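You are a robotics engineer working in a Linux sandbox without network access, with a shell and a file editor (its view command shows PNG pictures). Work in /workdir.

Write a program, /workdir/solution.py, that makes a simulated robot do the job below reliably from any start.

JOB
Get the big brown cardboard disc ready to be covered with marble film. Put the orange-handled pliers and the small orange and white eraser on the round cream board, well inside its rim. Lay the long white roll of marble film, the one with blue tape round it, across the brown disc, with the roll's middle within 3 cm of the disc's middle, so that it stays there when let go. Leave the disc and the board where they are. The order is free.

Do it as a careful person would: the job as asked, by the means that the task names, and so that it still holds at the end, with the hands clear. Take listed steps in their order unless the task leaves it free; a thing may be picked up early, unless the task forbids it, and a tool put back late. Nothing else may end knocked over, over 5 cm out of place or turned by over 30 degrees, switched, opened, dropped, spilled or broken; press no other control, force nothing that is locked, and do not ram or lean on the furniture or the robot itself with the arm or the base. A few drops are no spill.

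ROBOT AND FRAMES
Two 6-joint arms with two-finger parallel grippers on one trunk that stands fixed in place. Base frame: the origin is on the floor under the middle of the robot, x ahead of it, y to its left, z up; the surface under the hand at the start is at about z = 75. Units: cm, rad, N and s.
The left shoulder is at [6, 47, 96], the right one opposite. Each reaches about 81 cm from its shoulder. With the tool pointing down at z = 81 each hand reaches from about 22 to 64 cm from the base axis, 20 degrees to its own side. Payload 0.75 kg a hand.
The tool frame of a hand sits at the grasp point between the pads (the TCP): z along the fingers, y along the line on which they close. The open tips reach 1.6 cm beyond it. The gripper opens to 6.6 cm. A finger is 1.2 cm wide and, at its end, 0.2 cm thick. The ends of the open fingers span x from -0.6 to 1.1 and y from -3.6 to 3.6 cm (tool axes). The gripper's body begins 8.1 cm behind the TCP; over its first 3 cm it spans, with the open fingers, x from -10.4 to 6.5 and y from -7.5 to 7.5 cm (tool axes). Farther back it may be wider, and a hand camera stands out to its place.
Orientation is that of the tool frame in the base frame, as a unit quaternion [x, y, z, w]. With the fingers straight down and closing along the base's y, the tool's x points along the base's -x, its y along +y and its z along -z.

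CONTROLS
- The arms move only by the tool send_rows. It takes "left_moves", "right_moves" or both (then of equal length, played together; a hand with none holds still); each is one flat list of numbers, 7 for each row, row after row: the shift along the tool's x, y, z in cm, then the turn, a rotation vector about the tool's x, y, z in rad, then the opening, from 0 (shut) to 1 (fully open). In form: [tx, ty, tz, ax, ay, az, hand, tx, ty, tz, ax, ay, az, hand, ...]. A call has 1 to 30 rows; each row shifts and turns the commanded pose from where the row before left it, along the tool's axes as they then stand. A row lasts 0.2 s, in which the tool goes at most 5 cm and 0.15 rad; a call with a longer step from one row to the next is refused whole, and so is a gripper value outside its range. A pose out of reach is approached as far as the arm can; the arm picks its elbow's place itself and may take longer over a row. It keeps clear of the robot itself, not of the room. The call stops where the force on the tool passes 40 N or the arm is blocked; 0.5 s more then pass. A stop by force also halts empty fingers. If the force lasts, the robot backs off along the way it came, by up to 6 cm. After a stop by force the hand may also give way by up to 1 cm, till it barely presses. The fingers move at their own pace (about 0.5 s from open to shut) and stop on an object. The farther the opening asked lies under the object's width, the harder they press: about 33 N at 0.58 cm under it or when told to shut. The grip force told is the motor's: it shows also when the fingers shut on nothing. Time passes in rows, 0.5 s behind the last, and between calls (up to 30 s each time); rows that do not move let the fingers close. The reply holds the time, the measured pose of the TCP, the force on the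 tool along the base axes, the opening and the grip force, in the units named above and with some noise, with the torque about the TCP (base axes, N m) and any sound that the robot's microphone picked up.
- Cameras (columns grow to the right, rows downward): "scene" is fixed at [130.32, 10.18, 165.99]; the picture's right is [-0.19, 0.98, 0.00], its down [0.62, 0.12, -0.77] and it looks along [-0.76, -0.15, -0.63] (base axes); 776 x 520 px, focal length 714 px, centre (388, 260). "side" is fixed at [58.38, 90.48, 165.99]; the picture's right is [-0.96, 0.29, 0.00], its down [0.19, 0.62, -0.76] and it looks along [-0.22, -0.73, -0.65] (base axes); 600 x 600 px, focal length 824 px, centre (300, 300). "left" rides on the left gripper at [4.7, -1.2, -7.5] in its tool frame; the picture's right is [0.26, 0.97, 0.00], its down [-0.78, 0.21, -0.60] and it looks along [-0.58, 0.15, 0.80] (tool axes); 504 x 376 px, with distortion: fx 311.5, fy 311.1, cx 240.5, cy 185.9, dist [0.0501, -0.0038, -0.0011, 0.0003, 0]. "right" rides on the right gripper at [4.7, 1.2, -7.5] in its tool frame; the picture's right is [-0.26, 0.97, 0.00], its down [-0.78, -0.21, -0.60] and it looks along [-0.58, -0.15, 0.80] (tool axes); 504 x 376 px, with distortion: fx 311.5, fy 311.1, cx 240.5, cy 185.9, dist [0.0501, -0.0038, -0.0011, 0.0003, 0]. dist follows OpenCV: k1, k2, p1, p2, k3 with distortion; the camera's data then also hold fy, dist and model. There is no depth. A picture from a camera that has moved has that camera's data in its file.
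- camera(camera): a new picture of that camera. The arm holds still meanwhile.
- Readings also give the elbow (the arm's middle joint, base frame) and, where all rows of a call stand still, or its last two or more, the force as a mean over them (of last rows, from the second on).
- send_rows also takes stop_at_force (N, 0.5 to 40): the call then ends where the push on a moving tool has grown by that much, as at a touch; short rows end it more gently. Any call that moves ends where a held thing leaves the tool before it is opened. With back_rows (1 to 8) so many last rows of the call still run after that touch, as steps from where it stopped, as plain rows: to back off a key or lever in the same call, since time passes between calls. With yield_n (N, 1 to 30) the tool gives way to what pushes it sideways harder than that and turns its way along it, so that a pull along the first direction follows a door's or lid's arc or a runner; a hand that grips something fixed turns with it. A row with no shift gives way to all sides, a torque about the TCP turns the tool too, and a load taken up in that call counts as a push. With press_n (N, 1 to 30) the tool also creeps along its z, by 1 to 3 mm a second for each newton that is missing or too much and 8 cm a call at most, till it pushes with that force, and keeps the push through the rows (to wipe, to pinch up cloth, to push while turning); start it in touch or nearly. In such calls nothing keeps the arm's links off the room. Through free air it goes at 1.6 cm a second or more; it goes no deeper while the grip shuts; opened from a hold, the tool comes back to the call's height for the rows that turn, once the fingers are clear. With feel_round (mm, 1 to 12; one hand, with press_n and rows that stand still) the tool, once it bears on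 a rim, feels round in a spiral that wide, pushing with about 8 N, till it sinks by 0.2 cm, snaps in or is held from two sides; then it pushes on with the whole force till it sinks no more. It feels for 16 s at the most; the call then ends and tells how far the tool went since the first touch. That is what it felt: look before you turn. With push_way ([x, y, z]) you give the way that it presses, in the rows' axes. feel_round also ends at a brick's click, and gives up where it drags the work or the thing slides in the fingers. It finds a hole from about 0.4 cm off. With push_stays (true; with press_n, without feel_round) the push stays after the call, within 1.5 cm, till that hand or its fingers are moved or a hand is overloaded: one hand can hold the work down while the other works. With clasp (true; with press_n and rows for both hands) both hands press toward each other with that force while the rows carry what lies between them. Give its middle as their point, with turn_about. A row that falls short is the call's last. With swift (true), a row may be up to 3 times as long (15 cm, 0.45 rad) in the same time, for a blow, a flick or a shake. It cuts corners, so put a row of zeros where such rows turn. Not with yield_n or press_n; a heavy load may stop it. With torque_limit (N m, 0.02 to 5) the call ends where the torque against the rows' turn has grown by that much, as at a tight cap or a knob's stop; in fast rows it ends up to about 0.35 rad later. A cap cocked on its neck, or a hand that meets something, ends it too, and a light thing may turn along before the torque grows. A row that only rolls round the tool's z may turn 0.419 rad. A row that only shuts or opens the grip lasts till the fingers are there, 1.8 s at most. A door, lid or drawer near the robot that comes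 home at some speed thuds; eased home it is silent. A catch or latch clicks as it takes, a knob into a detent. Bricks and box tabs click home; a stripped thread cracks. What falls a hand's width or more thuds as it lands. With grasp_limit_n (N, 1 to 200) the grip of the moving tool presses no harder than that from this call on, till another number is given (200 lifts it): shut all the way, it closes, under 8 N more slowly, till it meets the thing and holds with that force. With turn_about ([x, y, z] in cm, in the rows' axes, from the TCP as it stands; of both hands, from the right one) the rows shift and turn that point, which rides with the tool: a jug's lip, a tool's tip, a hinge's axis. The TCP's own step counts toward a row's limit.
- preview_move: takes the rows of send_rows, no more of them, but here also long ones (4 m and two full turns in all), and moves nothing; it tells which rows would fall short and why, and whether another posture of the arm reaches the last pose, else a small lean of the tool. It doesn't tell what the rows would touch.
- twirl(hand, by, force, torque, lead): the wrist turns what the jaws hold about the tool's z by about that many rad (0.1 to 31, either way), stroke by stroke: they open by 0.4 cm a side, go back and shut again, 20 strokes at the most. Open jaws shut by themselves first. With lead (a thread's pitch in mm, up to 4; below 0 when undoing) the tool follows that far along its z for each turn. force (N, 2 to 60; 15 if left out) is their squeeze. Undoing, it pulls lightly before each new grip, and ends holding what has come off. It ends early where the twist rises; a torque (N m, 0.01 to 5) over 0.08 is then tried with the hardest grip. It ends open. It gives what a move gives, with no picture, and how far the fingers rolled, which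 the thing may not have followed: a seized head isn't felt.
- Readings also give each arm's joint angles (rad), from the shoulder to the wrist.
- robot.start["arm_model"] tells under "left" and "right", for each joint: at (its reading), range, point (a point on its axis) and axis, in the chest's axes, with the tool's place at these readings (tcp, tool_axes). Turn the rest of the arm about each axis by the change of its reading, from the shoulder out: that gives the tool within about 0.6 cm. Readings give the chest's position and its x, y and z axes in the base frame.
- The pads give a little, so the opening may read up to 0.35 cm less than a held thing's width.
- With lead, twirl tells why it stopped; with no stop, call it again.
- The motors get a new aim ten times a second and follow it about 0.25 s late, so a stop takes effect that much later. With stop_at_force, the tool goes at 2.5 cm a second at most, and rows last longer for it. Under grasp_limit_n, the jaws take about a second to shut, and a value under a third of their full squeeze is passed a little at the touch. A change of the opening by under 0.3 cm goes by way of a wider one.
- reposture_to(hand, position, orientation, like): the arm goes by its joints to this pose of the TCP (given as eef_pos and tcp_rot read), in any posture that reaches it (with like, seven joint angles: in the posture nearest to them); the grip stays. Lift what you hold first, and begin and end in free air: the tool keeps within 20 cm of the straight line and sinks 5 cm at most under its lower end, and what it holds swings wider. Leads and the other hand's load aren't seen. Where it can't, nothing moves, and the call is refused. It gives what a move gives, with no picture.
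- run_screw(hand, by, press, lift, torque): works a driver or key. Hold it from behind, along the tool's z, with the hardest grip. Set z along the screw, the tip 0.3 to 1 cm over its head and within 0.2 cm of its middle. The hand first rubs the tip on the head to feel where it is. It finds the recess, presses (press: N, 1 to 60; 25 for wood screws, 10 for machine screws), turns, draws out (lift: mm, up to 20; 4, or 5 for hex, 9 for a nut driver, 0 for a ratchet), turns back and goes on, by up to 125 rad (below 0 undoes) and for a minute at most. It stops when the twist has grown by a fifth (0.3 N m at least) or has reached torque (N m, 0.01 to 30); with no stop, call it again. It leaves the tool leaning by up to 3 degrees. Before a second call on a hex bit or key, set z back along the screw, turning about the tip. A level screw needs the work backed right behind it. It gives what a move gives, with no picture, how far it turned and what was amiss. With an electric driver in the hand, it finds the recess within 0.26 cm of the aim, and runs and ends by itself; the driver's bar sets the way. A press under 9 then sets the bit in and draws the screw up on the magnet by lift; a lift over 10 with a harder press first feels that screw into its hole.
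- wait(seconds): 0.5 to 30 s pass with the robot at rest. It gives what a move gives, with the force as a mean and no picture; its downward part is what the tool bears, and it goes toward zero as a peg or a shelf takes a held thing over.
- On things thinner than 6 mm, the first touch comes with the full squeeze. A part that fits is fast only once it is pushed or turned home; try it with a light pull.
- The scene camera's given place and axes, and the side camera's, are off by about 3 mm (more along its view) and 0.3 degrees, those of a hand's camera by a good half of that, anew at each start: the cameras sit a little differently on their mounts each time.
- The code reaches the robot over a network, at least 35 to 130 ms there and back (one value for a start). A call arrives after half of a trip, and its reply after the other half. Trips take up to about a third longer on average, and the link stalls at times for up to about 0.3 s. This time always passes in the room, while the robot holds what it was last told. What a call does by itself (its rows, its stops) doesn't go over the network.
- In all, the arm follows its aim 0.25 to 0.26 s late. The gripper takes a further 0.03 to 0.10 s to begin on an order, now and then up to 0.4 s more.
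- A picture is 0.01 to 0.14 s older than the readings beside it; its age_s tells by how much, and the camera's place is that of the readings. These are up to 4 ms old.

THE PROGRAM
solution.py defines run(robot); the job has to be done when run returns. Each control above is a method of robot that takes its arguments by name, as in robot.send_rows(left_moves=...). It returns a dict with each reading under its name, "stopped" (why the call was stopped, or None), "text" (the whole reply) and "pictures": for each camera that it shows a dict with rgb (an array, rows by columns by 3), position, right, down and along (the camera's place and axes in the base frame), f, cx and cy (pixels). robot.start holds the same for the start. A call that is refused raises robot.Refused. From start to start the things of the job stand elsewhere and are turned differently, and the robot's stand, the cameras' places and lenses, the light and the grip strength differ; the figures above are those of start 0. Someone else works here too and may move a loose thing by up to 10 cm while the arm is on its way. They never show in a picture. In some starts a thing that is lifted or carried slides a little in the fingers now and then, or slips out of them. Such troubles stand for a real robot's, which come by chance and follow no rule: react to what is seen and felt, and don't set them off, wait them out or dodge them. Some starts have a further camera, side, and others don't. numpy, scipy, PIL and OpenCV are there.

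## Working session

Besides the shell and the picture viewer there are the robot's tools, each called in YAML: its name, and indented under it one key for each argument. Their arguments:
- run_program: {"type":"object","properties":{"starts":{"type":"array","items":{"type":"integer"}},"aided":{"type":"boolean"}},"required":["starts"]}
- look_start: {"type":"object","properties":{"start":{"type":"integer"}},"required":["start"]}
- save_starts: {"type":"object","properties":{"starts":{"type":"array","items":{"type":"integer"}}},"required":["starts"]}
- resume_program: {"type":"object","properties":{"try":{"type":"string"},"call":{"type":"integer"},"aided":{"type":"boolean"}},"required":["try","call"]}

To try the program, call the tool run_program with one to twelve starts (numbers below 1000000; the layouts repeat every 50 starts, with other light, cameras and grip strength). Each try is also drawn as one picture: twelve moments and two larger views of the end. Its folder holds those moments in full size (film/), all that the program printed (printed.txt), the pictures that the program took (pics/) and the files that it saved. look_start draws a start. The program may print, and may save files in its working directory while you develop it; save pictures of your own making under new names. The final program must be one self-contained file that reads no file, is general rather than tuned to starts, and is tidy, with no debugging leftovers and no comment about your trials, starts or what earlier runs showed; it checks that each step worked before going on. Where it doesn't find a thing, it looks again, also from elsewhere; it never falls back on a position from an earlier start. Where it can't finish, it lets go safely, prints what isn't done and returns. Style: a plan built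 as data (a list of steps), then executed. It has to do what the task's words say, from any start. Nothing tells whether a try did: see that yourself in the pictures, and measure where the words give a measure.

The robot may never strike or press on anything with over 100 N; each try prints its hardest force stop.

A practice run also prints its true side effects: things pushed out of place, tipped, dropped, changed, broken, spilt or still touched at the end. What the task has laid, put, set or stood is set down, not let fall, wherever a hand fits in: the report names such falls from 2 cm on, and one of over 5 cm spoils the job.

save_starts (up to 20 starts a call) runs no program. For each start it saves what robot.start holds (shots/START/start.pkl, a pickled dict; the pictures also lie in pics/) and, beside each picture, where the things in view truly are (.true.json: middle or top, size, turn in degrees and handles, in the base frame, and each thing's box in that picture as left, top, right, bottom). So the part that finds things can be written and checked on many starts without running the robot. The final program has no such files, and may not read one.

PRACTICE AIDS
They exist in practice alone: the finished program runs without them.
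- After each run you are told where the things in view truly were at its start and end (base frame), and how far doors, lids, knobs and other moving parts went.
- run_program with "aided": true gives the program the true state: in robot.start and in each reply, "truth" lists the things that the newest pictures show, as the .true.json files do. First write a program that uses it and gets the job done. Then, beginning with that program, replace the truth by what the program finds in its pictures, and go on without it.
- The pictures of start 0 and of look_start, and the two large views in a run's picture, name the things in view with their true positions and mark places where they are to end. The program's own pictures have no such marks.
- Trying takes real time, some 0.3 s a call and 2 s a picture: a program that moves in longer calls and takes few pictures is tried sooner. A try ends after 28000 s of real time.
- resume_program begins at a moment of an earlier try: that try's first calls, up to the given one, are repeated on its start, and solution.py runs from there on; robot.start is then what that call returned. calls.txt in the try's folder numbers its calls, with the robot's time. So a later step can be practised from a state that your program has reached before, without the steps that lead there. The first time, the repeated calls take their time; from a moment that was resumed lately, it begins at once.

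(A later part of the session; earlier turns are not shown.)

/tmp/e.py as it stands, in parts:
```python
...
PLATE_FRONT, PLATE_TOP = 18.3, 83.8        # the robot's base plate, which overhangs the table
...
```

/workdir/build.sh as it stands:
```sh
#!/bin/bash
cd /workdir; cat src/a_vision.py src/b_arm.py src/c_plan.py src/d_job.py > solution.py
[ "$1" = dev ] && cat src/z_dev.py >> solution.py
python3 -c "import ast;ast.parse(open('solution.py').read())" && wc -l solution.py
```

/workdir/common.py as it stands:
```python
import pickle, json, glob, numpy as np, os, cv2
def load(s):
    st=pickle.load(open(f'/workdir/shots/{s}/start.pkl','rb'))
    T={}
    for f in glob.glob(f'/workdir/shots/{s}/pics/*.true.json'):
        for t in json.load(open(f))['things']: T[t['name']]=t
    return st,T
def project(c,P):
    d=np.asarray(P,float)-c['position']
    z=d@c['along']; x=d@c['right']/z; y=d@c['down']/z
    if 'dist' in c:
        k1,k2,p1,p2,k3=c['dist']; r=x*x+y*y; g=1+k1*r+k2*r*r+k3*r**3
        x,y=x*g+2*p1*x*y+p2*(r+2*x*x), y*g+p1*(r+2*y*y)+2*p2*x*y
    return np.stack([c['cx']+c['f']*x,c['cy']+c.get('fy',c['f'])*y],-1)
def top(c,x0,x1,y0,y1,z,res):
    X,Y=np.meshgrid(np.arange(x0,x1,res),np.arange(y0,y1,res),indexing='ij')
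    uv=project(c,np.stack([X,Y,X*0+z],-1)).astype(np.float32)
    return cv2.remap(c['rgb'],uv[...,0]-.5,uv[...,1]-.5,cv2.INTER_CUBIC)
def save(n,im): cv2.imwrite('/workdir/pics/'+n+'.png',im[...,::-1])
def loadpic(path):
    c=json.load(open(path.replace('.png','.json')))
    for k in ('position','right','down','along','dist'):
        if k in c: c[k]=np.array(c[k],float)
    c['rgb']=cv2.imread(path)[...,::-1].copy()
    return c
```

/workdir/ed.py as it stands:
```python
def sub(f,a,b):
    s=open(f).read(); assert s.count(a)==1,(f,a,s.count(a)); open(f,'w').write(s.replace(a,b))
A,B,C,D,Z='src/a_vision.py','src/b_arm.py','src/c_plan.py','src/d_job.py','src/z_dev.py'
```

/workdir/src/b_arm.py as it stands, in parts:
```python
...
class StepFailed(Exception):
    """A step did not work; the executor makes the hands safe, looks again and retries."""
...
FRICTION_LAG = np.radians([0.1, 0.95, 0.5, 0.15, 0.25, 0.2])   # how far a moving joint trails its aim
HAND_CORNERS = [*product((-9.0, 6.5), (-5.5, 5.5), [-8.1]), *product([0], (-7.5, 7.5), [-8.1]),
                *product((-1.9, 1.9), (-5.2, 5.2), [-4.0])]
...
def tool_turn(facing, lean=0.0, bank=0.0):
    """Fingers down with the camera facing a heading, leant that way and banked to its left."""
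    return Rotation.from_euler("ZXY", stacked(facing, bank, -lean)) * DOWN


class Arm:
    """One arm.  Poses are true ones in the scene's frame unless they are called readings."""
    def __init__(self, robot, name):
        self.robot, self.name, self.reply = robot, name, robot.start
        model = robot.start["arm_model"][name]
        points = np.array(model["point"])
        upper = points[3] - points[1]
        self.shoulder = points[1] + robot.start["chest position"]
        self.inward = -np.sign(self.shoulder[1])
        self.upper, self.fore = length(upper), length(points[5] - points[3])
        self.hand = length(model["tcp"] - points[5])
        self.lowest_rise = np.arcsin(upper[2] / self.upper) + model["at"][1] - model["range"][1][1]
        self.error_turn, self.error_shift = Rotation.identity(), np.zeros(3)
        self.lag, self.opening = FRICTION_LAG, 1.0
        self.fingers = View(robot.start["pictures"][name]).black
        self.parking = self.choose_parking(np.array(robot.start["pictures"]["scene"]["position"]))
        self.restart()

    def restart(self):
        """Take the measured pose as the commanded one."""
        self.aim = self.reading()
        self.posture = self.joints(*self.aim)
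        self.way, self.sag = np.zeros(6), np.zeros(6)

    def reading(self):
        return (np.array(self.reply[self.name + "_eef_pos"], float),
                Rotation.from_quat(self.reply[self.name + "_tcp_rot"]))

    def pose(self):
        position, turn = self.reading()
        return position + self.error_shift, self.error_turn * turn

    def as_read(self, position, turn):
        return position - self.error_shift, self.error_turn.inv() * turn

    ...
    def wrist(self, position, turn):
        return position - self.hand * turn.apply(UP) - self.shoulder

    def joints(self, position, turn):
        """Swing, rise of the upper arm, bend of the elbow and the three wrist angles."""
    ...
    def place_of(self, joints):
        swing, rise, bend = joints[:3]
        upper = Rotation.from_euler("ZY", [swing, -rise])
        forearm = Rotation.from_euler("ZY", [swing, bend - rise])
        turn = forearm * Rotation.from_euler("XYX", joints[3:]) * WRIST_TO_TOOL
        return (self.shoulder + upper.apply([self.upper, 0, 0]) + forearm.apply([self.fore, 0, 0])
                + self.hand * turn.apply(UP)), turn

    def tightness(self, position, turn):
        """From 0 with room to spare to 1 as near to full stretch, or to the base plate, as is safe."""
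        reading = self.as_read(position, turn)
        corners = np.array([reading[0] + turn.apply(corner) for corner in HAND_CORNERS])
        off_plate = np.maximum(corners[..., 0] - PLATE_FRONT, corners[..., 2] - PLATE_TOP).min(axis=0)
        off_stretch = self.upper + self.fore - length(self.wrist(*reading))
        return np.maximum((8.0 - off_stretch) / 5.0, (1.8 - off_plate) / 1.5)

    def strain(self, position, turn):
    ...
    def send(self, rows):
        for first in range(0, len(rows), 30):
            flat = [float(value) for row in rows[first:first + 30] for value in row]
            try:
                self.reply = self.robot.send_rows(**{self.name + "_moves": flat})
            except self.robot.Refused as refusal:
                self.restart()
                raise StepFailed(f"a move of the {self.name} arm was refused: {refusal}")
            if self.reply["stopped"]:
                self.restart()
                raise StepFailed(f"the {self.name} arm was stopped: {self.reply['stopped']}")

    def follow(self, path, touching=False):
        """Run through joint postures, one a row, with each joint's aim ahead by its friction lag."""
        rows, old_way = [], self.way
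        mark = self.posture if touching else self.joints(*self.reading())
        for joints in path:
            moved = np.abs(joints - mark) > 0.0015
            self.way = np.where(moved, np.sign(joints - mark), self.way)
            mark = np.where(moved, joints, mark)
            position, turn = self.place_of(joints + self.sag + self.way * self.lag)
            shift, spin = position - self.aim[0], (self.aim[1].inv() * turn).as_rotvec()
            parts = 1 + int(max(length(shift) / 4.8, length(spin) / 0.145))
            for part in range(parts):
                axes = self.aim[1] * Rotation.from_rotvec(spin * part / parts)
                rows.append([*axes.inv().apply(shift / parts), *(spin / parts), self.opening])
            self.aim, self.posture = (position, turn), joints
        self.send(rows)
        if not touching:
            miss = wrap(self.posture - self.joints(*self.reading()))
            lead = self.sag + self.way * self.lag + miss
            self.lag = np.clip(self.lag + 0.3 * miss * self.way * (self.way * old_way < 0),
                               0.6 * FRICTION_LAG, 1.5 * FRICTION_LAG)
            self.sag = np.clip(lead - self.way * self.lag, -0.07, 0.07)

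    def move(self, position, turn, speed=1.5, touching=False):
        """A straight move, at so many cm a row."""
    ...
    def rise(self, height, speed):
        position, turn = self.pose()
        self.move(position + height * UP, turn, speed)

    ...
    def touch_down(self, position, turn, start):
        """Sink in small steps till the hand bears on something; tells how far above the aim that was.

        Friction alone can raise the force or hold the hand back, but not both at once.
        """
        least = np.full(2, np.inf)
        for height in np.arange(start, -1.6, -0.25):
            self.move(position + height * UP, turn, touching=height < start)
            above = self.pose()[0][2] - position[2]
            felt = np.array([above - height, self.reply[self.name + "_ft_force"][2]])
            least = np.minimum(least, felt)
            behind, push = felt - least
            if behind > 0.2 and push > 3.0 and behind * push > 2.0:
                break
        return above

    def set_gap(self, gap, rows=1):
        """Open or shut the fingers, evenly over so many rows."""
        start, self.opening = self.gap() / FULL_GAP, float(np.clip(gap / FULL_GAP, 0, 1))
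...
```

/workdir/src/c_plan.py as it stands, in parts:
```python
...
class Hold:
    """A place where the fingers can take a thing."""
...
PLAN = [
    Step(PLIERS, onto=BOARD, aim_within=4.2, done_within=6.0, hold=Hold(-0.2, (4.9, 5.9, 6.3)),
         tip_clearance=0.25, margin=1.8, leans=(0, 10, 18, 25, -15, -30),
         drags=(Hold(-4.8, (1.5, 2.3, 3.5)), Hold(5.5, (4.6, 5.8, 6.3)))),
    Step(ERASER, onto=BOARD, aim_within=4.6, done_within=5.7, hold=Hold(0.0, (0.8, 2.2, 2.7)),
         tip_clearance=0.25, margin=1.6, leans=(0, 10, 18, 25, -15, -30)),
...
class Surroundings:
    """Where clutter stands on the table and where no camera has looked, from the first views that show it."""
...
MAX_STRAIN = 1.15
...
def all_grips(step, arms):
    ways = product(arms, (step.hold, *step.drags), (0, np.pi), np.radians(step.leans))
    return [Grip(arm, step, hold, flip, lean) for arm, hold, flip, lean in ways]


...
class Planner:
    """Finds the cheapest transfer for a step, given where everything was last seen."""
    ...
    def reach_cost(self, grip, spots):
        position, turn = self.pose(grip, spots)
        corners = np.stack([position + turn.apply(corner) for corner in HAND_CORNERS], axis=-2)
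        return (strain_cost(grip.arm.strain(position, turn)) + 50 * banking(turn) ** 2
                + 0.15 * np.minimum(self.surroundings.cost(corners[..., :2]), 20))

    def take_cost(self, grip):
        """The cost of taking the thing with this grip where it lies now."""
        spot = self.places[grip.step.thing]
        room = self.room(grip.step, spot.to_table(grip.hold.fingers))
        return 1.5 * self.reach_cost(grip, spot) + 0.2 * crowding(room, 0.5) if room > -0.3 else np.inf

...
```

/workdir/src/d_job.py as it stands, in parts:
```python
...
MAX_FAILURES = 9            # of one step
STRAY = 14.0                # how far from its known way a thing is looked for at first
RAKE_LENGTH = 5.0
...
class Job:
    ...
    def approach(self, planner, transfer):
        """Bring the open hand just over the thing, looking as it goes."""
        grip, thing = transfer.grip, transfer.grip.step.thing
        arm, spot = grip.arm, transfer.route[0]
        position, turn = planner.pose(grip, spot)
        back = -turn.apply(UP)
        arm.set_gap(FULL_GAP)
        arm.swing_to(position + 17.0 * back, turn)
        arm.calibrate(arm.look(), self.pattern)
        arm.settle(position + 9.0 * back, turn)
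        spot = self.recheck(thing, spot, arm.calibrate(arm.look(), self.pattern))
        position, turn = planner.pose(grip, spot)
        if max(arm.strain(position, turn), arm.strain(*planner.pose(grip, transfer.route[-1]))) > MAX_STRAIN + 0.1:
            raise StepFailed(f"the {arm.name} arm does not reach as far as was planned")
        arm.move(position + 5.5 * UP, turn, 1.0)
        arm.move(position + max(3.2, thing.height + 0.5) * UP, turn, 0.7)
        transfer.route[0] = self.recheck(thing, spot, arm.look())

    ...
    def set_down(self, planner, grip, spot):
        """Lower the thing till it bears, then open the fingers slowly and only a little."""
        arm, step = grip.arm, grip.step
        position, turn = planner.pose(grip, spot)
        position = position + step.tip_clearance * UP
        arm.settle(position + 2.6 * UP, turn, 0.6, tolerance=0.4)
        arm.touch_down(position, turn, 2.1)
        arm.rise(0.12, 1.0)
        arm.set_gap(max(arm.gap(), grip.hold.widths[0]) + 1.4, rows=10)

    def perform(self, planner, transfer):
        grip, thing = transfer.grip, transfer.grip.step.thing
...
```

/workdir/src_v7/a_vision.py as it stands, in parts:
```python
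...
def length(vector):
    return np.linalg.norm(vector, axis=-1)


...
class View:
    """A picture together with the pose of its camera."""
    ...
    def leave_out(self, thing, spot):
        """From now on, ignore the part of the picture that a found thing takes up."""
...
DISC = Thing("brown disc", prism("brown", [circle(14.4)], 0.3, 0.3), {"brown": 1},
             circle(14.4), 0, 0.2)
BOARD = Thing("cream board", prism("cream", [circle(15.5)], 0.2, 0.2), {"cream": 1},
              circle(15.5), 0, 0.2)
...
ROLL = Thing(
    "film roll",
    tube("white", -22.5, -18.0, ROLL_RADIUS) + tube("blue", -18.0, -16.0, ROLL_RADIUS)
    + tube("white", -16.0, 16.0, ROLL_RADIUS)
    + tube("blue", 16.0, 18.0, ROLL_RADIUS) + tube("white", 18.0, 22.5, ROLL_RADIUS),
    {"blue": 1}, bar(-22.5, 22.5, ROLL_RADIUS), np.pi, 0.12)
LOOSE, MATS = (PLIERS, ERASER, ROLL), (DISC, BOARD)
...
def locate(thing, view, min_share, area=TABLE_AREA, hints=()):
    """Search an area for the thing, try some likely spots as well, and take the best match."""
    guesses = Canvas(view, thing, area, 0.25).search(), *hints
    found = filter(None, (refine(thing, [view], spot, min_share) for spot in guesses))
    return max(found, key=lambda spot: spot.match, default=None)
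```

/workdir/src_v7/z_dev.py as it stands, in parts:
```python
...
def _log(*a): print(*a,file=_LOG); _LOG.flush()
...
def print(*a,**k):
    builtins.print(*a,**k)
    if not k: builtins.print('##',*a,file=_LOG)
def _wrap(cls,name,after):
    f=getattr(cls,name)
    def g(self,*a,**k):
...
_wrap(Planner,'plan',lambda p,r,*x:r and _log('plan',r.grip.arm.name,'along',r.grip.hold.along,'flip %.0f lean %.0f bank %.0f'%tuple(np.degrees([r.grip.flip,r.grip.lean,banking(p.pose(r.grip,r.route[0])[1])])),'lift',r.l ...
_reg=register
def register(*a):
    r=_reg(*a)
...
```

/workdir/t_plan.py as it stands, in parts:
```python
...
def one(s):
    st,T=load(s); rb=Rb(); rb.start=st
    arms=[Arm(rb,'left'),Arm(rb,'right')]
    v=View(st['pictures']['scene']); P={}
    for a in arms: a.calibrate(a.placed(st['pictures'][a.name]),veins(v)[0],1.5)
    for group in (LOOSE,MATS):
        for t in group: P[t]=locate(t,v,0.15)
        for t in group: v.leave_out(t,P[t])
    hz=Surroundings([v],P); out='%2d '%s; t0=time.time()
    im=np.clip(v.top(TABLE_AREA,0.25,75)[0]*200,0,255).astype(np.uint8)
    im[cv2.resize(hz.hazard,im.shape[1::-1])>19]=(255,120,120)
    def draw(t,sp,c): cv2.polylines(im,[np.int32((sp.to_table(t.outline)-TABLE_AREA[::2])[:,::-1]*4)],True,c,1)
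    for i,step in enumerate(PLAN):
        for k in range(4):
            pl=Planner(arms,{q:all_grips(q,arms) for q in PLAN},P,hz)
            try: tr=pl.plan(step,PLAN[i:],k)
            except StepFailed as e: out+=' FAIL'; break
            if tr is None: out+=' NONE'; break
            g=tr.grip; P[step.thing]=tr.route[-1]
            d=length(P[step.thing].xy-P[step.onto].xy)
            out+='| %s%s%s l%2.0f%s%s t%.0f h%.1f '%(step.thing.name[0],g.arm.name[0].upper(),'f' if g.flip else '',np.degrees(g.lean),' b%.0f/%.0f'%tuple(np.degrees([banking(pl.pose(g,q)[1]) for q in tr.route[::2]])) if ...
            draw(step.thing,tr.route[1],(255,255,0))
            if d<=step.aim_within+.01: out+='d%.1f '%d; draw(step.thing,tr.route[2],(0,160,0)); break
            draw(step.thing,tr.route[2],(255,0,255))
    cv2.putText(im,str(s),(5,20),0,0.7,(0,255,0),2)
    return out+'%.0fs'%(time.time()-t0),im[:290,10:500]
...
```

```bash
cd /workdir && python3 - <<'E'
from ed import *
sub(B,'''        """Take the measured pose as the commanded one."""
        self.aim = self.reading()
        self.posture = self.joints(*self.aim)
        self.way, self.sag = np.zeros(6), np.zeros(6)
''','''        """Take the measured pose as the commanded one."""
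        self.way, self.sag = np.zeros(6), np.zeros(6)
        self.catch_up()

    def catch_up(self):
        """Tell the commanded pose from the measured one; rows that fall short do not leave it as planned."""
        self.posture, self.fell_short = self.joints(*self.reading()), False
        self.aim = self.place_of(self.posture + self.sag + self.way * self.lag)
''')
sub(B,'''                raise StepFailed(f"the {self.name} arm was stopped: {self.reply['stopped']}")
''','''                raise StepFailed(f"the {self.name} arm was stopped: {self.reply['stopped']}")
            self.fell_short |= "out of reach" in self.reply["text"]
''')
sub(B,'''        rows, old_way = [], self.way
''','''        if self.fell_short and not touching:
            self.catch_up()
        rows, old_way = [], self.way
''')
sub(B,'''        if not touching:
            miss =''','''        if not touching and not self.fell_short:
            miss =''')
sub(B,'''            if behind > 0.2 and push > 3.0 and behind * push > 2.0:
                break
        return above
''','''            if behind > 0.2 and push > 3.0 and behind * push > 2.0:
                return above
        if above > 1.2:
            raise StepFailed(f"the {self.name} hand did not get down to the table")
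        return above
''')
sub(B,'''or to the base plate, as is safe."""''','''or to the robot's base, as is safe."""''')
sub(B,'''        corners = np.array([reading[0] + turn.apply(corner) for corner in HAND_CORNERS])
        off_plate = np.maximum(corners[..., 0] - PLATE_FRONT, corners[..., 2] - PLATE_TOP).min(axis=0)
''','''        corners = np.array([reading[0] + turn.apply(corner) for corner in HAND_CORNERS])
        off_plate = np.maximum(corners[..., 0] - PLATE_FRONT, corners[..., 2] - PLATE_TOP)
        off_mount = np.max(np.abs(corners - self.shoulder)[..., :2] - MOUNT_HALF_SIZE, axis=-1)
        off_base = np.minimum(off_plate, off_mount).min(axis=0)
''')
sub(B,"(1.8 - off_plate) / 1.5)","(1.8 - off_base) / 1.5)")
sub(B,"HAND_CORNERS = [","MOUNT_HALF_SIZE = (10.8, 9.0)       # of the block that an arm stands on\nHAND_CORNERS = [")
s=open(Z).read()
s=s.replace("_reg=register\n","""_wrap(Arm,'send',lambda a,r,rows:'out of reach' in a.reply['text'] and _log('  SHORT',[l for l in a.reply['text'].split('\\n') if 'out of reach' in l][0][56:200]))
_reg=register
""")
open(Z,'w').write(s)
E
./build.sh dev
```

```text
1405 solution.py
```

resume_program:
  try: "007_start0"
  call: 271

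```text
start 0: the program ran to its end; ended at 1173 s after 673 calls; force stops 0; side effects: cream disc was pushed out of place; picture: runs/034_start0/film.png
truly, at the start (base frame, cm): eraser middle [40.3, -10.5, 75.9], turned -90.0 degrees; cream board top [31.3, 17.2, 75.2], turned 89.0 degrees; pliers middle [35.1, -15.0, 76.0], turned -90.0 degrees; taped marble film roll middle [60.0, -10.9, 77.1], turned -90.0 degrees; brown cardboard disc top [36.0, -15.0, 75.3], turned -90.0 degrees; pliers handle middle [37.5, -12.9, 76.0], turned to -0.0 degrees (shut 0.0, open 22.0); cardboard disc middle [36.0, -15.0, 75.2], turned -90.0 degrees; cream board disc middle [31.4, 19.3, 75.1], turned 89.0 degrees; glue gun stand middle [54.3, -39.3, 76.6], turned to -0.0 degrees (shut 0.0, open 135.0)
truly, at the end (base frame, cm): eraser middle [28.8, 11.8, 75.6], turned -124.0 degrees; cream board top [28.6, 40.5, 75.2], turned 81.0 degrees; pliers middle [29.8, 41.9, 75.9], turned -89.0 degrees; taped marble film roll middle [35.1, -15.2, 77.4], turned -92.0 degrees; brown cardboard disc top [35.6, -14.9, 75.3], turned -90.0 degrees; cardboard disc middle [35.6, -14.9, 75.2], turned -90.0 degrees; cream board disc middle [29.0, 42.5, 75.1], turned 81.0 degrees; pliers handle middle [32.2, 44.0, 75.8], turned to -0.0 degrees (shut 0.0, open 22.0)
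truly, parts that move: pliers handle turns from 0 (shut) to 22 (open) degrees: -0 at the start, -0 to -0 on the way, -0 at the end; glue gun stand turns from 0 (shut) to 135 (open) degrees: -0 at the start, -0 to -0 on the way, -0 at the end; glue gun trigger turns from 0 (shut) to 16 (open) degrees: -0 at the start, -0 to -0 on the way, -0 at the end
Looking again, because the eraser lay too near the base plate for a grip.
eraser onto the cream board: left hand, from (24.0, 6.2) at 71 deg to (23.2, 42.2) at 90 deg
Looking again, because the left hand did not get down to the table.
eraser onto the cream board: left hand, from (24.1, 6.3) at 72 deg to (23.3, 42.2) at 90 deg
Looking again, because the left hand did not get down to the table.
film roll onto the brown disc: right hand, from (59.5, -11.2) at 90 deg to (34.3, -15.2) at 88 deg
eraser onto the cream board: left hand, from (24.2, 6.5) at 72 deg to (23.3, 42.2) at 90 deg
Looking again, because the fingers missed the eraser.
eraser onto the cream board: left hand, from (24.2, 6.6) at 72 deg to (23.3, 42.2) at 90 deg
Looking again, because the fingers missed the eraser.
eraser onto the cream board: left hand, from (24.2, 6.6) at 72 deg to (23.3, 42.2) at 90 deg
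Looking again, because the fingers missed the eraser.
eraser onto the cream board: left hand, from (24.3, 6.6) at 72 deg to (23.2, 42.2) at 105 deg
Looking again, because the fingers missed the eraser.
eraser onto the cream board: right hand, from (24.3, 6.6) at 72 deg to (28.3, 6.6) at 52 deg
eraser onto the cream board: right hand, from (28.0, 5.9) at 54 deg to (27.8, 9.9) at 54 deg
eraser onto the cream board: left hand, from (28.3, 10.0) at 54 deg to (23.2, 42.2) at 105 deg
Looking again, because the fingers missed the eraser.
eraser onto the cream board: right hand, from (28.3, 10.1) at 54 deg to (31.8, 12.1) at 54 deg
eraser onto the cream board: right hand, from (32.4, 12.3) at 56 deg to (27.8, 12.3) at 56 deg
eraser onto the cream board: left hand, from (28.4, 12.3) at 60 deg to (23.2, 42.2) at 105 deg
Looking again, because a finger met something beside the eraser.
Not done: eraser onto the cream board.
```

```bash
cd /workdir && awk '/^plan left/{n++} n==1' runs/034_start0/log.txt | cut -c1-150 | head -42; echo ...; grep "look \[" runs/034_start0/log.txt | awk 'NR>2' | cut -c1-50 | paste - - - | head -12
```

```text
plan left along 0.0 flip 0 lean 0 bank 0 lift 2.7 (24.0, 6.2) at 71 deg (23.6, 24.2) at 81 deg (23.2, 42.2) at 90 deg
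## eraser onto the cream board: left hand, from (24.0, 6.2) at 71 deg to (23.2, 42.2) at 90 deg
  gap 6.6 -> 6.63 0.0 F [ 1.9 -8.5  2.7]
  look [-0.8   5.89  4.42] [-1.53  0.28  0.19]
    m l t415.5 [24.09  6.43 85.6 ] err [-0.18  0.28 -0.31] [0.5 0.7 0.5] F [ 2.3 -1.4  5. ] gap 6.63
    m l t416.3 [24.09  6.43 85.6 ] err [ 0.08 -0.13 -0.12] [-0.2 -0.3 -0.4] F [ 1.1 -0.7 -6.3] gap 6.63
  look [-1.01  5.18  5.34] [-1.49  0.43  0.18]
  recheck eraser (23.6, 6.1) at 72 deg [-0.36 -0.14] 1.3 m0.97
    m l t418.1 [23.72  6.29 82.1 ] err [-0.07  0.15  0.1 ] [0.3 0.2 0.2] F [ 2.1 -2.1  5.8] gap 6.63
    m l t419.4 [23.72  6.29 79.8 ] err [-0.13 -0.02 -0.06] [ 0.1  0.3 -0.1] F [ 0.7 -0.9  6.3] gap 6.63
  recheck eraser (23.5, 6.0) at 73 deg [-0.1  -0.09] 0.2 m0.93
  gap 4.6 -> 4.61 0.1 F [ 1.2 -4.3  4.7]
    m l t421.4 [23.62  6.2  79.1 ] err [ 0.04 -0.22  0.15] [-0.4 -0.3  0. ] F [-4.3 10.1  5.5] gap 4.61
    m l t422.2 [23.62  6.2  78.5 ] err [-0.07  0.02 -0.09] [-0.1 -0.1  0. ] F [ 1.9 -3.4  4.6] gap 4.61
    T l t422.9 [23.62  6.2  78.25] err [-0.08  0.05 -0.01] [ 0.1  0.  -0.2] F [ 0.8 -2.7  5.7] gap 4.61
    T l t423.7 [23.62  6.2  78.  ] err [-0.1   0.07 -0.02] [ 0.1  0.  -0.2] F [ 1.6 -3.   5.1] gap 4.61
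    T l t424.4 [23.62  6.2  77.75] err [-0.09  0.08 -0.04] [ 0.1  0.  -0.2] F [ 1.4 -2.2  6.1] gap 4.61
    T l t425.2 [23.62  6.2  77.5 ] err [-0.1   0.14 -0.04] [ 0.1  0.  -0.2] F [ 1.4 -2.4  5.8] gap 4.61
    T l t426.0 [23.62  6.2  77.25] err [-0.12  0.19 -0.1 ] [ 0.3  0.1 -0.2] F [-1.7  1.7  5.3] gap 4.61
    T l t426.7 [23.62  6.2  77.  ] err [-0.14  0.14  0.06] [ 0.2 -0.1 -0.1] F [ 0.3 -1.1  5.8] gap 4.61
    T l t427.5 [23.62  6.2  76.75] err [-0.14  0.15  0.29] [ 0.2  0.1 -0.1] F [-0.6 -1.4  4.9] gap 4.61
    T l t428.2 [23.62  6.2  76.5 ] err [-0.15  0.16  0.52] [ 0.2  0.1 -0.1] F [ 0.9 -1.1  4.4] gap 4.61
    T l t429.0 [23.62  6.2  76.25] err [-0.15  0.19  0.76] [ 0.2  0.1 -0.1] F [-0.5 -1.3  5. ] gap 4.61
    T l t429.8 [23.62  6.2  76.  ] err [-0.16  0.2   1.  ] [ 0.2  0.1 -0.1] F [-0.3 -0.4  6. ] gap 4.61
    T l t430.5 [23.62  6.2  75.75] err [-0.16  0.21  1.23] [ 0.2  0.1 -0.1] F [ 0.2 -0.1  5.1] gap 4.61
    T l t431.3 [23.62  6.2  75.5 ] err [-0.17  0.21  1.47] [ 0.2  0.1 -0.1] F [-0.2  0.6  5.3] gap 4.61
    T l t432.1 [23.62  6.2  75.25] err [-0.16  0.21  1.7 ] [ 0.2  0.1 -0.1] F [0.1 0.7 5. ] gap 4.61
  touch 0.35
    m l t432.8 [23.46  6.41 77.2 ] err [-0.07  0.15  1.56] [0.3 0.1 0.1] F [ 4.8 -9.6 -8.2] gap 4.61
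    m l t433.8 [23.46  6.41 77.2 ] err [ 0.09 -0.26  0.97] [-1.  -0.5 -0.1] F [ 0.9 -1.3  5.9] gap 4.61
    m l t434.5 [23.46  6.41 77.2 ] err [ 0.03 -0.08 -0.04] [-0.1  0.1 -0.3] F [-5.8 11.5  5.6] gap 4.61
  gap 0.0 -> 2.08 33.0 F [-4.5 12.8  3.2]
  gap 0.0 -> 2.08 32.2 F [-5.3 13.2  4.9]
    m l t439.2 [23.62  6.2  79.55] err [ 0.04  0.01 -0.33] [ 0.4 -0.   0.3] F [-0.2  1.6 -8.9] gap 2.08
  carried err [ 0.15 -0.22  0.88] [  8.6  -4.3 -10.4] 2.08
  SHORT : row 1 (row 1: the arm would meet the robot's body; short by 0.7 cm and 0.035 rad)
    m l t449.1 [23.23 42.48 79.65] err [ 0.03 -0.11  0.74] [-0.9  0.   0.4] F [  8.9  -2.6 -10.3] gap 2.08
  SHORT : row 2 (row 2: the arm would meet the robot's body; short by 0.3 cm and 0.0 rad)
    m l t450.1 [23.23 42.48 79.65] err [-0.01 -0.02  0.74] [-0.7  0.1  0.1] F [ 5.  -0.7  1.9] gap 2.08
  SHORT : row 1 (row 1: the arm would meet the robot's body; short by 0.4 cm and 0.0 rad)
    m l t450.8 [23.23 42.48 79.65] err [-0.02 -0.03  0.73] [-0.7  0.1  0.1] F [ 4.5  0.9 -2.6] gap 2.08
  SHORT : row 1 (row 1: the arm would meet the robot's body; short by 1.2 cm and 0.0 rad)
...
  look [-2.78  4.09  3.66] [-1.42  0.21  0.18]	  look [-0.8   5.89  4.42] [-1.53  0.28  0.19]	  look [-1.01  5.18  5.34] [-1.49  0.43  0.18]
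  look [-0.81  5.68  4.23] [-1.56  0.38 -0.11]	  look [-0.59  5.1   5.29] [-1.52  0.47 -0.05]	  look [-1.72  3.59 -2.85] [-0.65 -0.66 -0.12]
  look [-0.83  3.26 -2.8 ] [-1.03 -0.5  -0.28]	  look [-0.85  5.62  4.14] [-1.59  0.4  -0.12]	  look [-0.53  5.01  5.11] [-1.56  0.48 -0.06]
  look [-1.    5.64  3.97] [-1.63  0.41 -0.03]	  look [-0.76  4.94  5.06] [-1.59  0.46  0.01]	  look [-2.28  5.03  4.42] [-1.44  0.27  0.18]
  look [-1.47  4.94  5.97] [-1.27  0.2   0.21]	  look [-0.58  5.35  4.04] [-1.28  0.33  0.23]	  look [-0.58  5.35  4.04] [-1.28  0.33  0.23]
  look [-0.94 -1.27 -5.07] [-1.04 -0.53 -0.52]	  look [-2.   -1.12 -4.96] [-1.13 -0.41 -0.4 ]	  look [-1.07 -0.44 -4.73] [-1.2  -0.4  -0.42]
  look [-0.87 -0.2  -4.63] [-1.23 -0.41 -0.4 ]	  look [-1.46  5.26  3.97] [-1.27  0.34  0.24]	  look [-0.54  4.45  5.65] [-1.17  0.41  0.23]
  look [-0.56  0.05 -4.45] [-1.26 -0.38 -0.39]	  look [-0.52  0.27 -4.34] [-1.31 -0.41 -0.38]	  look [-0.67  0.02 -4.65] [-1.27 -0.38 -0.44]
  look [-0.75  0.43 -4.54] [-1.3  -0.4  -0.41]	  look [-1.61  5.32  4.09] [-1.21  0.32  0.26]	  look [-0.63  4.66  5.61] [-1.15  0.4   0.24]
```

```bash
cd /workdir && awk '/^plan left/{n++} n==3' runs/034_start0/log.txt | cut -c1-150 | sed -n '13,34p'
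```

```text
    m l t683.8 [23.75  6.56 79.1 ] err [ 0.17  0.06 -0.05] [ 0.1  0.1 -0.2] F [-4.5 11.8  4.6] gap 4.58
    m l t684.6 [23.75  6.56 78.5 ] err [0.16 0.03 0.21] [-0.4 -0.4  0.2] F [ 2.  -3.5  5.8] gap 4.58
    T l t685.3 [23.75  6.56 78.25] err [-0.02  0.19 -0.17] [ 0.2 -0.1 -0. ] F [-2.4  7.2  4. ] gap 4.58
    T l t686.1 [23.75  6.56 78.  ] err [-0.07  0.25 -0.12] [ 0.4  0.  -0. ] F [-0.5  3.5  5.6] gap 4.58
    T l t686.9 [23.75  6.56 77.75] err [-0.1   0.26 -0.21] [ 0.5  0.1 -0. ] F [-1.1  2.8  5.6] gap 4.58
    T l t687.6 [23.75  6.56 77.5 ] err [-0.1   0.23 -0.15] [ 0.4  0.2 -0. ] F [-1.3  4.4  5.2] gap 4.58
    T l t688.4 [23.75  6.56 77.25] err [-0.1   0.22 -0.22] [ 0.4  0.2 -0. ] F [-1.   4.3  5. ] gap 4.58
    T l t689.1 [23.75  6.56 77.  ] err [-0.08  0.15 -0.07] [ 0.3  0.1 -0. ] F [0.6 0.8 5.3] gap 4.58
    T l t689.9 [23.75  6.56 76.75] err [-0.09  0.17  0.06] [ 0.3  0.1 -0. ] F [-0.5  2.7  5.5] gap 4.58
    T l t690.7 [23.75  6.56 76.5 ] err [-0.1   0.18  0.26] [ 0.3  0.1 -0. ] F [-0.8  2.4  5.4] gap 4.58
    T l t691.4 [23.75  6.56 76.25] err [-0.11  0.18  0.48] [ 0.3  0.1 -0. ] F [-0.3  1.5  5.1] gap 4.58
    T l t692.2 [23.75  6.56 76.  ] err [-0.12  0.18  0.71] [ 0.3  0.1 -0. ] F [-1.4  2.3  4.8] gap 4.58
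    T l t692.9 [23.75  6.56 75.75] err [-0.12  0.18  0.95] [ 0.3  0.1 -0. ] F [-0.2  3.   4.8] gap 4.58
    T l t693.7 [23.75  6.56 75.5 ] err [-0.13  0.19  1.19] [ 0.3  0.1 -0. ] F [0.1 1.4 5.1] gap 4.58
    T l t694.5 [23.75  6.56 75.25] err [-0.13  0.19  1.43] [ 0.3  0.1 -0. ] F [-0.7  2.3  4.8] gap 4.58
  touch 0.08
    m l t695.3 [23.62  6.75 76.93] err [-0.1   0.34  1.18] [ 1.2  0.4 -0.1] F [ 0.8 -0.4 -9.1] gap 4.58
    m l t696.1 [23.62  6.75 76.93] err [-0.05 -0.13  1.19] [-0.3  0.  -0.1] F [ 1.5 -2.7  5. ] gap 4.58
    m l t696.9 [23.62  6.75 76.93] err [ 0.01 -0.05  0.97] [-0.5 -0.4 -0.2] F [ 1.6 -2.8  5. ] gap 4.58
    m l t697.6 [23.62  6.75 76.93] err [ 0.14 -0.35  0.98] [-0.8 -0.5  0.4] F [-5.2 12.7  3.6] gap 4.58
    m l t698.4 [23.62  6.75 76.93] err [-0.09 -0.17  0.79] [-0.6  0.1 -0.1] F [ 1.6 -3.9  2.5] gap 4.58
    m l t699.1 [23.62  6.75 76.93] err [ 0.13 -0.08  0.84] [-0.3 -0.5 -0.2] F [-4.4  8.1  3.6] gap 4.58
```

```bash
cd /workdir && python3 - <<'E'
from ed import *
sub(B,'''        """Tell the commanded pose from the measured one; rows that fall short do not leave it as planned."""
        self.posture, self.fell_short = self.joints(*self.reading()), False
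        self.aim = self.place_of(self.posture + self.sag + self.way * self.lag)
''','''        """Infer the commanded pose from the measured one, as rows that fall short do not leave it as planned."""
        self.aim = self.place_of(self.joints(*self.reading()) + self.sag + self.way * self.lag)
''')
sub(B,'''        self.way, self.sag = np.zeros(6), np.zeros(6)
        self.catch_up()
''','''        self.aim = self.reading()
        self.posture = self.joints(*self.aim)
        self.way, self.sag = np.zeros(6), np.zeros(6)
''')
sub(B,'''            self.fell_short |= "out of reach" in self.reply["text"]
''','')
sub(B,'''        if self.fell_short and not touching:
            self.catch_up()
''','')
sub(B,"if not touching and not self.fell_short:","if not touching:")
sub(B,'''-0.07, 0.07)
''','''-0.07, 0.07)
            self.catch_up()
''')
sub(B,'''        if above > 1.2:
''','''        self.catch_up()         # nothing was felt: the arm has kept itself clear of the robot's base
        if above > 1.2:
''')
E
cat > /tmp/q.py <<'E'
import sys; sys.path.insert(0,'/workdir')
exec(''.join(open('src/'+f).read() for f in ('a_vision.py','b_arm.py','c_plan.py')))
from common import load
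np.set_printoptions(suppress=True,precision=2,linewidth=200)
class Rb: pass
st,T=load(0); rb=Rb(); rb.start=st
a=Arm(rb,'left'); print(a.shoulder)
a.error_turn=Rotation.from_rotvec(np.radians([-1.0,5.2,5.3])); a.error_shift=np.array([-1.49,.43,.18])
for p,f in (([23.23,42.48,76.8],90),([23.62,6.2,76.6],73),([23.62,6.2,76.95],73)):
    p=np.array(p); R=tool_turn(np.radians(f)); r=a.as_read(p,R)
    print(a.tightness(p,R), r[0]); print(np.array([r[0]+R.apply(c) for c in HAND_CORNERS]).T); print(np.array([r[0]+r[1].apply(c) for c in HAND_CORNERS]).T)
E
python3 /tmp/q.py
```

```text
[ 6.01 47.   95.99]
0.9266666666666677 [24.72 42.05 76.62]
[[30.22 19.22 30.22 19.22 32.22 17.22 29.92 19.52 29.92 19.52]
 [51.05 51.05 35.55 35.55 42.05 42.05 43.95 43.95 40.15 40.15]
 [84.72 84.72 84.72 84.72 84.72 84.72 80.62 80.62 80.62 80.62]]
[[30.26 19.35 28.84 17.93 31.42 16.54 29.68 19.37 29.34 19.02]
 [50.39 51.41 34.96 35.98 41.25 42.64 43.4  44.37 39.62 40.59]
 [85.37 84.39 85.04 84.05 85.36 84.01 81.11 80.18 81.03 80.1 ]]
0.7200000000000103 [25.11  5.77 76.42]
[[33.   22.48 28.47 17.95 32.28 17.94 30.64 20.69 29.53 19.58]
 [12.77 15.98 -2.05  1.16  3.58  7.96  6.07  9.11  2.43  5.47]
 [84.52 84.52 84.52 84.52 84.52 84.52 80.42 80.42 80.42 80.42]]
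[[32.84 22.7  26.99 16.85 31.28 17.46 30.25 20.67 28.82 19.24]
 [11.9  16.08 -2.44  1.74  2.81  8.51  5.5   9.45  1.98  5.94]
 [85.34 84.47 84.62 83.74 85.08 83.89 80.91 80.08 80.73 79.9 ]]
0.48666666666666175 [25.11  5.77 76.77]
[[33.   22.48 28.47 17.95 32.28 17.94 30.64 20.69 29.53 19.58]
 [12.77 15.98 -2.05  1.16  3.58  7.96  6.07  9.11  2.43  5.47]
 [84.87 84.87 84.87 84.87 84.87 84.87 80.77 80.77 80.77 80.77]]
[[32.84 22.7  26.99 16.85 31.28 17.46 30.25 20.67 28.82 19.24]
 [11.9  16.08 -2.44  1.74  2.81  8.51  5.5   9.45  1.98  5.94]
 [85.69 84.82 84.97 84.09 85.43 84.24 81.26 80.43 81.08 80.25]]
```

```bash
cd /workdir && python3 - <<'E'
from ed import *
sub(B,'''        reading = self.as_read(position, turn)
        corners = np.array([reading[0] + turn.apply(corner) for corner in HAND_CORNERS])
''','''        position, turn = self.as_read(position, turn)
        corners = np.array([position + turn.apply(corner) for corner in HAND_CORNERS])
''')
sub(B,"length(self.wrist(*reading))","length(self.wrist(position, turn))")
E
cat > t_46b.py <<'E'
import sys,time
exec(''.join(open('src/'+f).read() for f in ('a_vision.py','b_arm.py','c_plan.py')))
from common import load,save
np.set_printoptions(suppress=True,precision=2,linewidth=200)
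class Rb: pass
st,T=load(46); rb=Rb(); rb.start=st
arms=[Arm(rb,'left'),Arm(rb,'right')]
v=View(st['pictures']['scene']); P={}
for group in (LOOSE,MATS):
    for t in group: P[t]=locate(t,v,0.15)
    for t in group: v.leave_out(t,P[t])
hz=Surroundings([v],P); a=arms[1]
for ty in (-5,-2.5,0,2.5,5):
  for sx in (-1.0,-0.55,-0.1):
    a.error_turn=Rotation.from_rotvec(np.radians([0,ty,0])); a.error_shift=np.array([sx,-1,0]); arms[0].error_shift=a.error_shift
    pl=Planner(arms,{q:all_grips(q,arms) for q in PLAN},P,hz)
    ok=['%.1f/%.0f'%(g.hold.along,np.degrees(g.lean)) for g in pl.grips[PLAN[0]] if pl.take_cost(g)<np.inf]
    pl=replace(pl,places={t:P[t] for t in (ROLL,DISC,BOARD)})
    goals,c=pl.goals(PLAN[2]); best=np.min([pl.reach_cost(g,goals)+c for g in pl.grips[PLAN[2]] if not g.drags and pl.take_cost(g)<np.inf],axis=0)
    print(ty,sx,ok,'roll %.1f at d %.1f'%(best.min(),length(goals.xy[best.argmin()]-P[DISC].xy)))
E
python3 t_46b.py
```

```text
-5 -1.0 ['-0.2/-30'] roll 11.6 at d 1.2
-5 -0.55 ['-0.2/-30'] roll 14.7 at d 1.2
-5 -0.1 ['-0.2/-30'] roll 18.9 at d 1.2
-2.5 -1.0 ['-0.2/-30'] roll 11.7 at d 1.2
-2.5 -0.55 ['-0.2/-30'] roll 15.1 at d 1.2
-2.5 -0.1 [] roll 19.8 at d 1.2
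0 -1.0 ['-0.2/-30'] roll 11.9 at d 1.2
0 -0.55 ['-0.2/-30'] roll 15.7 at d 1.2
0 -0.1 [] roll 20.6 at d 1.2
2.5 -1.0 ['-0.2/-30'] roll 12.2 at d 1.2
2.5 -0.55 [] roll 16.3 at d 1.2
2.5 -0.1 [] roll 21.0 at d 1.2
5 -1.0 ['-0.2/-30'] roll 12.6 at d 1.2
5 -0.55 [] roll 17.0 at d 1.2
5 -0.1 [] roll 21.6 at d 1.2
```

```bash
cd /workdir && python3 - <<'E'
from ed import *
sub(C,"drags=(Hold(-4.8, (1.5, 2.3, 3.5)), Hold(5.5, (4.6, 5.8, 6.3)))),","drags=(Hold(-4.8, (1.5, 2.3, 3.5)), Hold(0.8, (4.6, 5.4, 6.3)), Hold(5.5, (4.6, 5.8, 6.3)))),")
E
python3 t_46b.py | cut -c1-60; sed -i 's/^    hz=Surroundings(\[v\],P); out=/    if len(sys.argv)==2 and s==46: arms[1].error_shift[0]+=0.4\n&/' t_plan.py; python3 t_plan.py 46,8,49,44; ./build.sh dev
```

```text
-5 -1.0 ['-0.2/-30', '0.8/-15', '0.8/-30'] roll 11.6 at d 1.
-5 -0.55 ['-0.2/-30', '0.8/-15', '0.8/-30'] roll 14.7 at d 1
-5 -0.1 ['-0.2/-30', '0.8/-30'] roll 18.9 at d 1.2
-2.5 -1.0 ['-0.2/-30', '0.8/-15', '0.8/-30'] roll 11.7 at d 
-2.5 -0.55 ['-0.2/-30', '0.8/-30'] roll 15.1 at d 1.2
-2.5 -0.1 ['0.8/-30'] roll 19.8 at d 1.2
0 -1.0 ['-0.2/-30', '0.8/-15', '0.8/-30'] roll 11.9 at d 1.2
0 -0.55 ['-0.2/-30', '0.8/-30'] roll 15.7 at d 1.2
0 -0.1 ['0.8/-30'] roll 20.6 at d 1.2
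2.5 -1.0 ['-0.2/-30', '0.8/-30'] roll 12.2 at d 1.2
2.5 -0.55 ['0.8/-30'] roll 16.3 at d 1.2
2.5 -0.1 ['0.8/-30'] roll 21.0 at d 1.2
5 -1.0 ['-0.2/-30', '0.8/-30'] roll 12.6 at d 1.2
5 -0.55 ['0.8/-30'] roll 17.0 at d 1.2
5 -0.1 [] roll 21.6 at d 1.2
46 | pR l-30 a0 t20 h3.7 | pR l-30 t41 h2.7 d3.5 | eR l 0 t62 h2.7 d3.9 | fR l 0 b0/0 t20 h2.7 | fRf l10 b0/14 t23 h2.7 d1.2 23s
 8 | pLf l25 t14 h3.7 d2.8 | eLf l18 t2 h2.7 d4.6 | fLf l29 b5/0 a13 t10 h2.7 | fLf l29 b0/0 t24 h2.7 d0.0 28s
49 | pLf l25 t29 h3.7 d2.8 | eLf l10 t48 h2.7 d4.6 | fLf l29 b8/0 t18 h2.7 d0.0 17s
44 | pR l25 t0 h3.7 | pLf l 0 t29 h2.7 d4.2 | eR l25 t33 h2.7 d3.9 | fR l29 b0/0 a-18 t30 h2.7 | fR l10 b0/0 t12 h2.7 d0.0 30s
1404 solution.py
```

resume_program:
  try: "007_start0"
  call: 271

```text
start 0: the program ran to its end; ended at 772 s after 276 calls; force stops 0; side effects: cream disc was pushed out of place; eraser was dropped, not set down; eraser was let fall 8 cm into its place; picture: runs/035_start0/film.png
truly, at the start (base frame, cm): eraser middle [40.3, -10.5, 75.9], turned -90.0 degrees; cream board top [31.3, 17.2, 75.2], turned 89.0 degrees; pliers middle [35.1, -15.0, 76.0], turned -90.0 degrees; taped marble film roll middle [60.0, -10.9, 77.1], turned -90.0 degrees; brown cardboard disc top [36.0, -15.0, 75.3], turned -90.0 degrees; pliers handle middle [37.5, -12.9, 76.0], turned to -0.0 degrees (shut 0.0, open 22.0); cardboard disc middle [36.0, -15.0, 75.2], turned -90.0 degrees; cream board disc middle [31.4, 19.3, 75.1], turned 89.0 degrees; glue gun stand middle [54.3, -39.3, 76.6], turned to -0.0 degrees (shut 0.0, open 135.0)
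truly, at the end (base frame, cm): eraser middle [24.2, 36.9, 75.7], turned -103.0 degrees; cream board top [28.6, 40.5, 75.2], turned 81.0 degrees; pliers middle [29.8, 41.9, 75.9], turned -89.0 degrees; taped marble film roll middle [35.6, -15.0, 77.4], turned -92.0 degrees; brown cardboard disc top [35.6, -14.9, 75.3], turned -90.0 degrees; cream board disc middle [29.0, 42.5, 75.1], turned 81.0 degrees; cardboard disc middle [35.6, -14.8, 75.2], turned -90.0 degrees; pliers handle middle [32.2, 44.0, 75.8], turned to 0.0 degrees (shut 0.0, open 22.0)
truly, parts that move: pliers handle turns from 0 (shut) to 22 (open) degrees: -0 at the start, -0 to -0 on the way, 0 at the end; glue gun stand turns from 0 (shut) to 135 (open) degrees: -0 at the start, -0 to -0 on the way, -0 at the end; glue gun trigger turns from 0 (shut) to 16 (open) degrees: -0 at the start, -0 to -0 on the way, -0 at the end
Looking again, because the eraser lay too near the base plate for a grip.
eraser onto the cream board: left hand, from (24.2, 5.5) at 57 deg to (23.2, 42.2) at 75 deg
Looking again, because the left hand did not get down to the table.
eraser onto the cream board: left hand, from (23.9, 5.8) at 55 deg to (23.4, 40.8) at 75 deg
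eraser onto the cream board: left hand, from (23.2, 37.6) at 74 deg to (23.4, 40.8) at 75 deg
Looking again, because the left arm does not reach as far as was planned.
film roll onto the brown disc: right hand, from (59.4, -11.3) at 90 deg to (34.2, -15.3) at 88 deg
eraser onto the cream board: left hand, from (23.1, 37.6) at 76 deg to (23.4, 40.8) at 75 deg
Looking again, because the left arm does not reach as far as was planned.
eraser onto the cream board: left hand, from (23.2, 37.6) at 78 deg to (23.4, 40.8) at 75 deg
Looking again, because the left hand did not get down to the table.
eraser onto the cream board: left hand, from (23.2, 37.6) at 77 deg to (23.5, 40.8) at 75 deg
Looking again, because the left arm does not reach as far as was planned.
eraser onto the cream board: left hand, from (23.1, 37.6) at 78 deg to (23.4, 40.8) at 75 deg
Looking again, because the left arm does not reach as far as was planned.
eraser onto the cream board: left hand, from (23.2, 37.6) at 77 deg to (23.5, 40.8) at 75 deg
Looking again, because the left arm does not reach as far as was planned.
eraser onto the cream board: left hand, from (23.1, 37.6) at 77 deg to (23.5, 40.8) at 75 deg
Looking again, because the left arm does not reach as far as was planned.
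Not done: eraser onto the cream board.
```

```bash
cd /workdir; awk '/^plan left/{n++} n==2' runs/035_start0/log.txt | sed -n '/carried err/,$p' | cut -c1-140 | head -34
```

```text
  carried err [-0.45 -0.92  0.59] [10.3 -4.5 -8.3] 2.11
  SHORT : row 1 (row 1: the arm would meet the robot's body; short by 0.9 cm and 0.035 rad)
    m l t528.2 [23.4  40.69 79.73] err [-0.45 -0.83  1.47] [-1.4 -0.3  0.4] F [-1.8 -2.3  0.1] gap 2.11
  SHORT : row 1 (row 1: the arm would meet the robot's body; short by 0.5 cm and 0.017 rad)
    m l t529.0 [23.4  40.69 79.73] err [-0.49 -0.79  1.46] [-1.5 -0.2  0.4] F [-1.5 -1.7  0. ] gap 2.11
  SHORT : row 1 (row 1: the arm would meet the robot's body; short by 0.6 cm and 0.017 rad)
    m l t529.7 [23.4  40.69 79.73] err [-0.49 -0.79  1.46] [-1.6 -0.1  0.4] F [-2.2 -1.3  0.2] gap 2.11
  SHORT : row 1 (row 1: the arm would meet the robot's body; short by 1.0 cm and 0.017 rad)
    m l t530.5 [23.4  40.69 79.23] err [-0.49 -0.78  1.96] [-1.5 -0.   0.4] F [-1.5 -2.3 -0.3] gap 2.11
  SHORT : row 1 (row 1: the arm would meet the robot's body; short by 2.4 cm and 0.035 rad)
    T l t531.2 [23.4  40.69 78.98] err [-0.49 -0.78  2.21] [-1.5 -0.   0.4] F [-1.7 -1.6 -2. ] gap 2.11
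    T l t532.0 [23.4  40.69 78.73] err [-0.5  -0.78  2.46] [-1.5 -0.   0.4] F [-2.  -1.6 -0.5] gap 2.11
    T l t532.8 [23.4  40.69 78.48] err [-0.5  -0.78  2.71] [-1.5 -0.   0.4] F [-2.4 -1.7 -0.5] gap 2.11
    T l t533.5 [23.4  40.69 78.23] err [-0.49 -0.74  2.94] [-1.5 -0.   0.4] F [-1.  -1.2  0.6] gap 2.11
    T l t534.3 [23.4  40.69 77.98] err [-0.49 -0.74  3.19] [-1.5 -0.   0.4] F [-2.2 -2.5 -1.3] gap 2.11
    T l t535.0 [23.4  40.69 77.73] err [-0.5  -0.74  3.44] [-1.5 -0.   0.4] F [-2.  -1.1 -0.6] gap 2.11
    T l t535.8 [23.4  40.69 77.48] err [-0.5  -0.74  3.69] [-1.5 -0.   0.4] F [-1.6 -0.2  0.1] gap 2.11
    T l t536.6 [23.4  40.69 77.23] err [-0.5  -0.74  3.94] [-1.5 -0.   0.4] F [-1.  -0.9  0. ] gap 2.11
    T l t537.3 [23.4  40.69 76.98] err [-0.5  -0.74  4.18] [-1.5 -0.   0.4] F [-1.4  2.3  6.6] gap 2.11
  touch 4.03
    m l t538.5 [22.9  39.95 81.28] err [ 0.07 -0.83  4.62] [-2.3 -1.3  0.7] F [  3.2  -2.4 -10.5] gap 2.11
  gap 3.51 -> 3.5 0.0 F [ 1.4 -0.6 -8.6]
survey pliers (29.7, 41.4) at 92 deg m0.97 | eraser (23.2, 37.6) at 74 deg m0.98 | film ro (59.5, -11.2) at 90 deg m0.85 | brown d (34.2, -1
```

```bash
cd /workdir && python3 - <<'E'
from ed import *
sub(B,'''                return above
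        self.catch_up()         # nothing was felt: the arm has kept itself clear of the robot's base
        if above > 1.2:
            raise StepFailed(f"the {self.name} hand did not get down to the table")
        return above
''','''                break
            if behind > 1.1:        # held back with no force: the arm keeps itself clear of the robot's base
                self.catch_up()
                break
        return above
''')
sub(B,"MOUNT_HALF_SIZE = (10.8, 9.0)       # of the block that an arm stands on","MOUNT_HALF_SIZE = (12.5, 9.5)       # of the room round the block that an arm stands on")
sub(D,'''        arm.rise(0.12, 1.0)
''','''        arm.rise(0.12, 1.0)
        if arm.pose()[0][2] > position[2] + MAX_DROP:
            raise StepFailed(f"the {step.thing.name} did not come down far enough")
''')
sub(D,"STRAY = 14.0 ","MAX_DROP = 1.7              # how far over its place a thing may seem to be when it is let go\nSTRAY = 14.0 ")
sub(D,"> MAX_STRAIN + 0.1:","> MAX_STRAIN + 0.25:")
E
python3 t_46b.py | cut -c1-75 | sed -n '1p;3p;8p;13p;15p'; ./build.sh dev
```

```text
-5 -1.0 ['-0.2/-30', '0.8/-15', '0.8/-30'] roll 11.5 at d 1.2
-5 -0.1 ['-0.2/-30', '0.8/-30'] roll 19.4 at d 1.2
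0 -0.55 ['-0.2/-30', '0.8/-30'] roll 15.5 at d 1.2
5 -1.0 ['-0.2/-30', '0.8/-30'] roll 13.0 at d 1.2
5 -0.1 [] roll 22.8 at d 1.2
1407 solution.py
```

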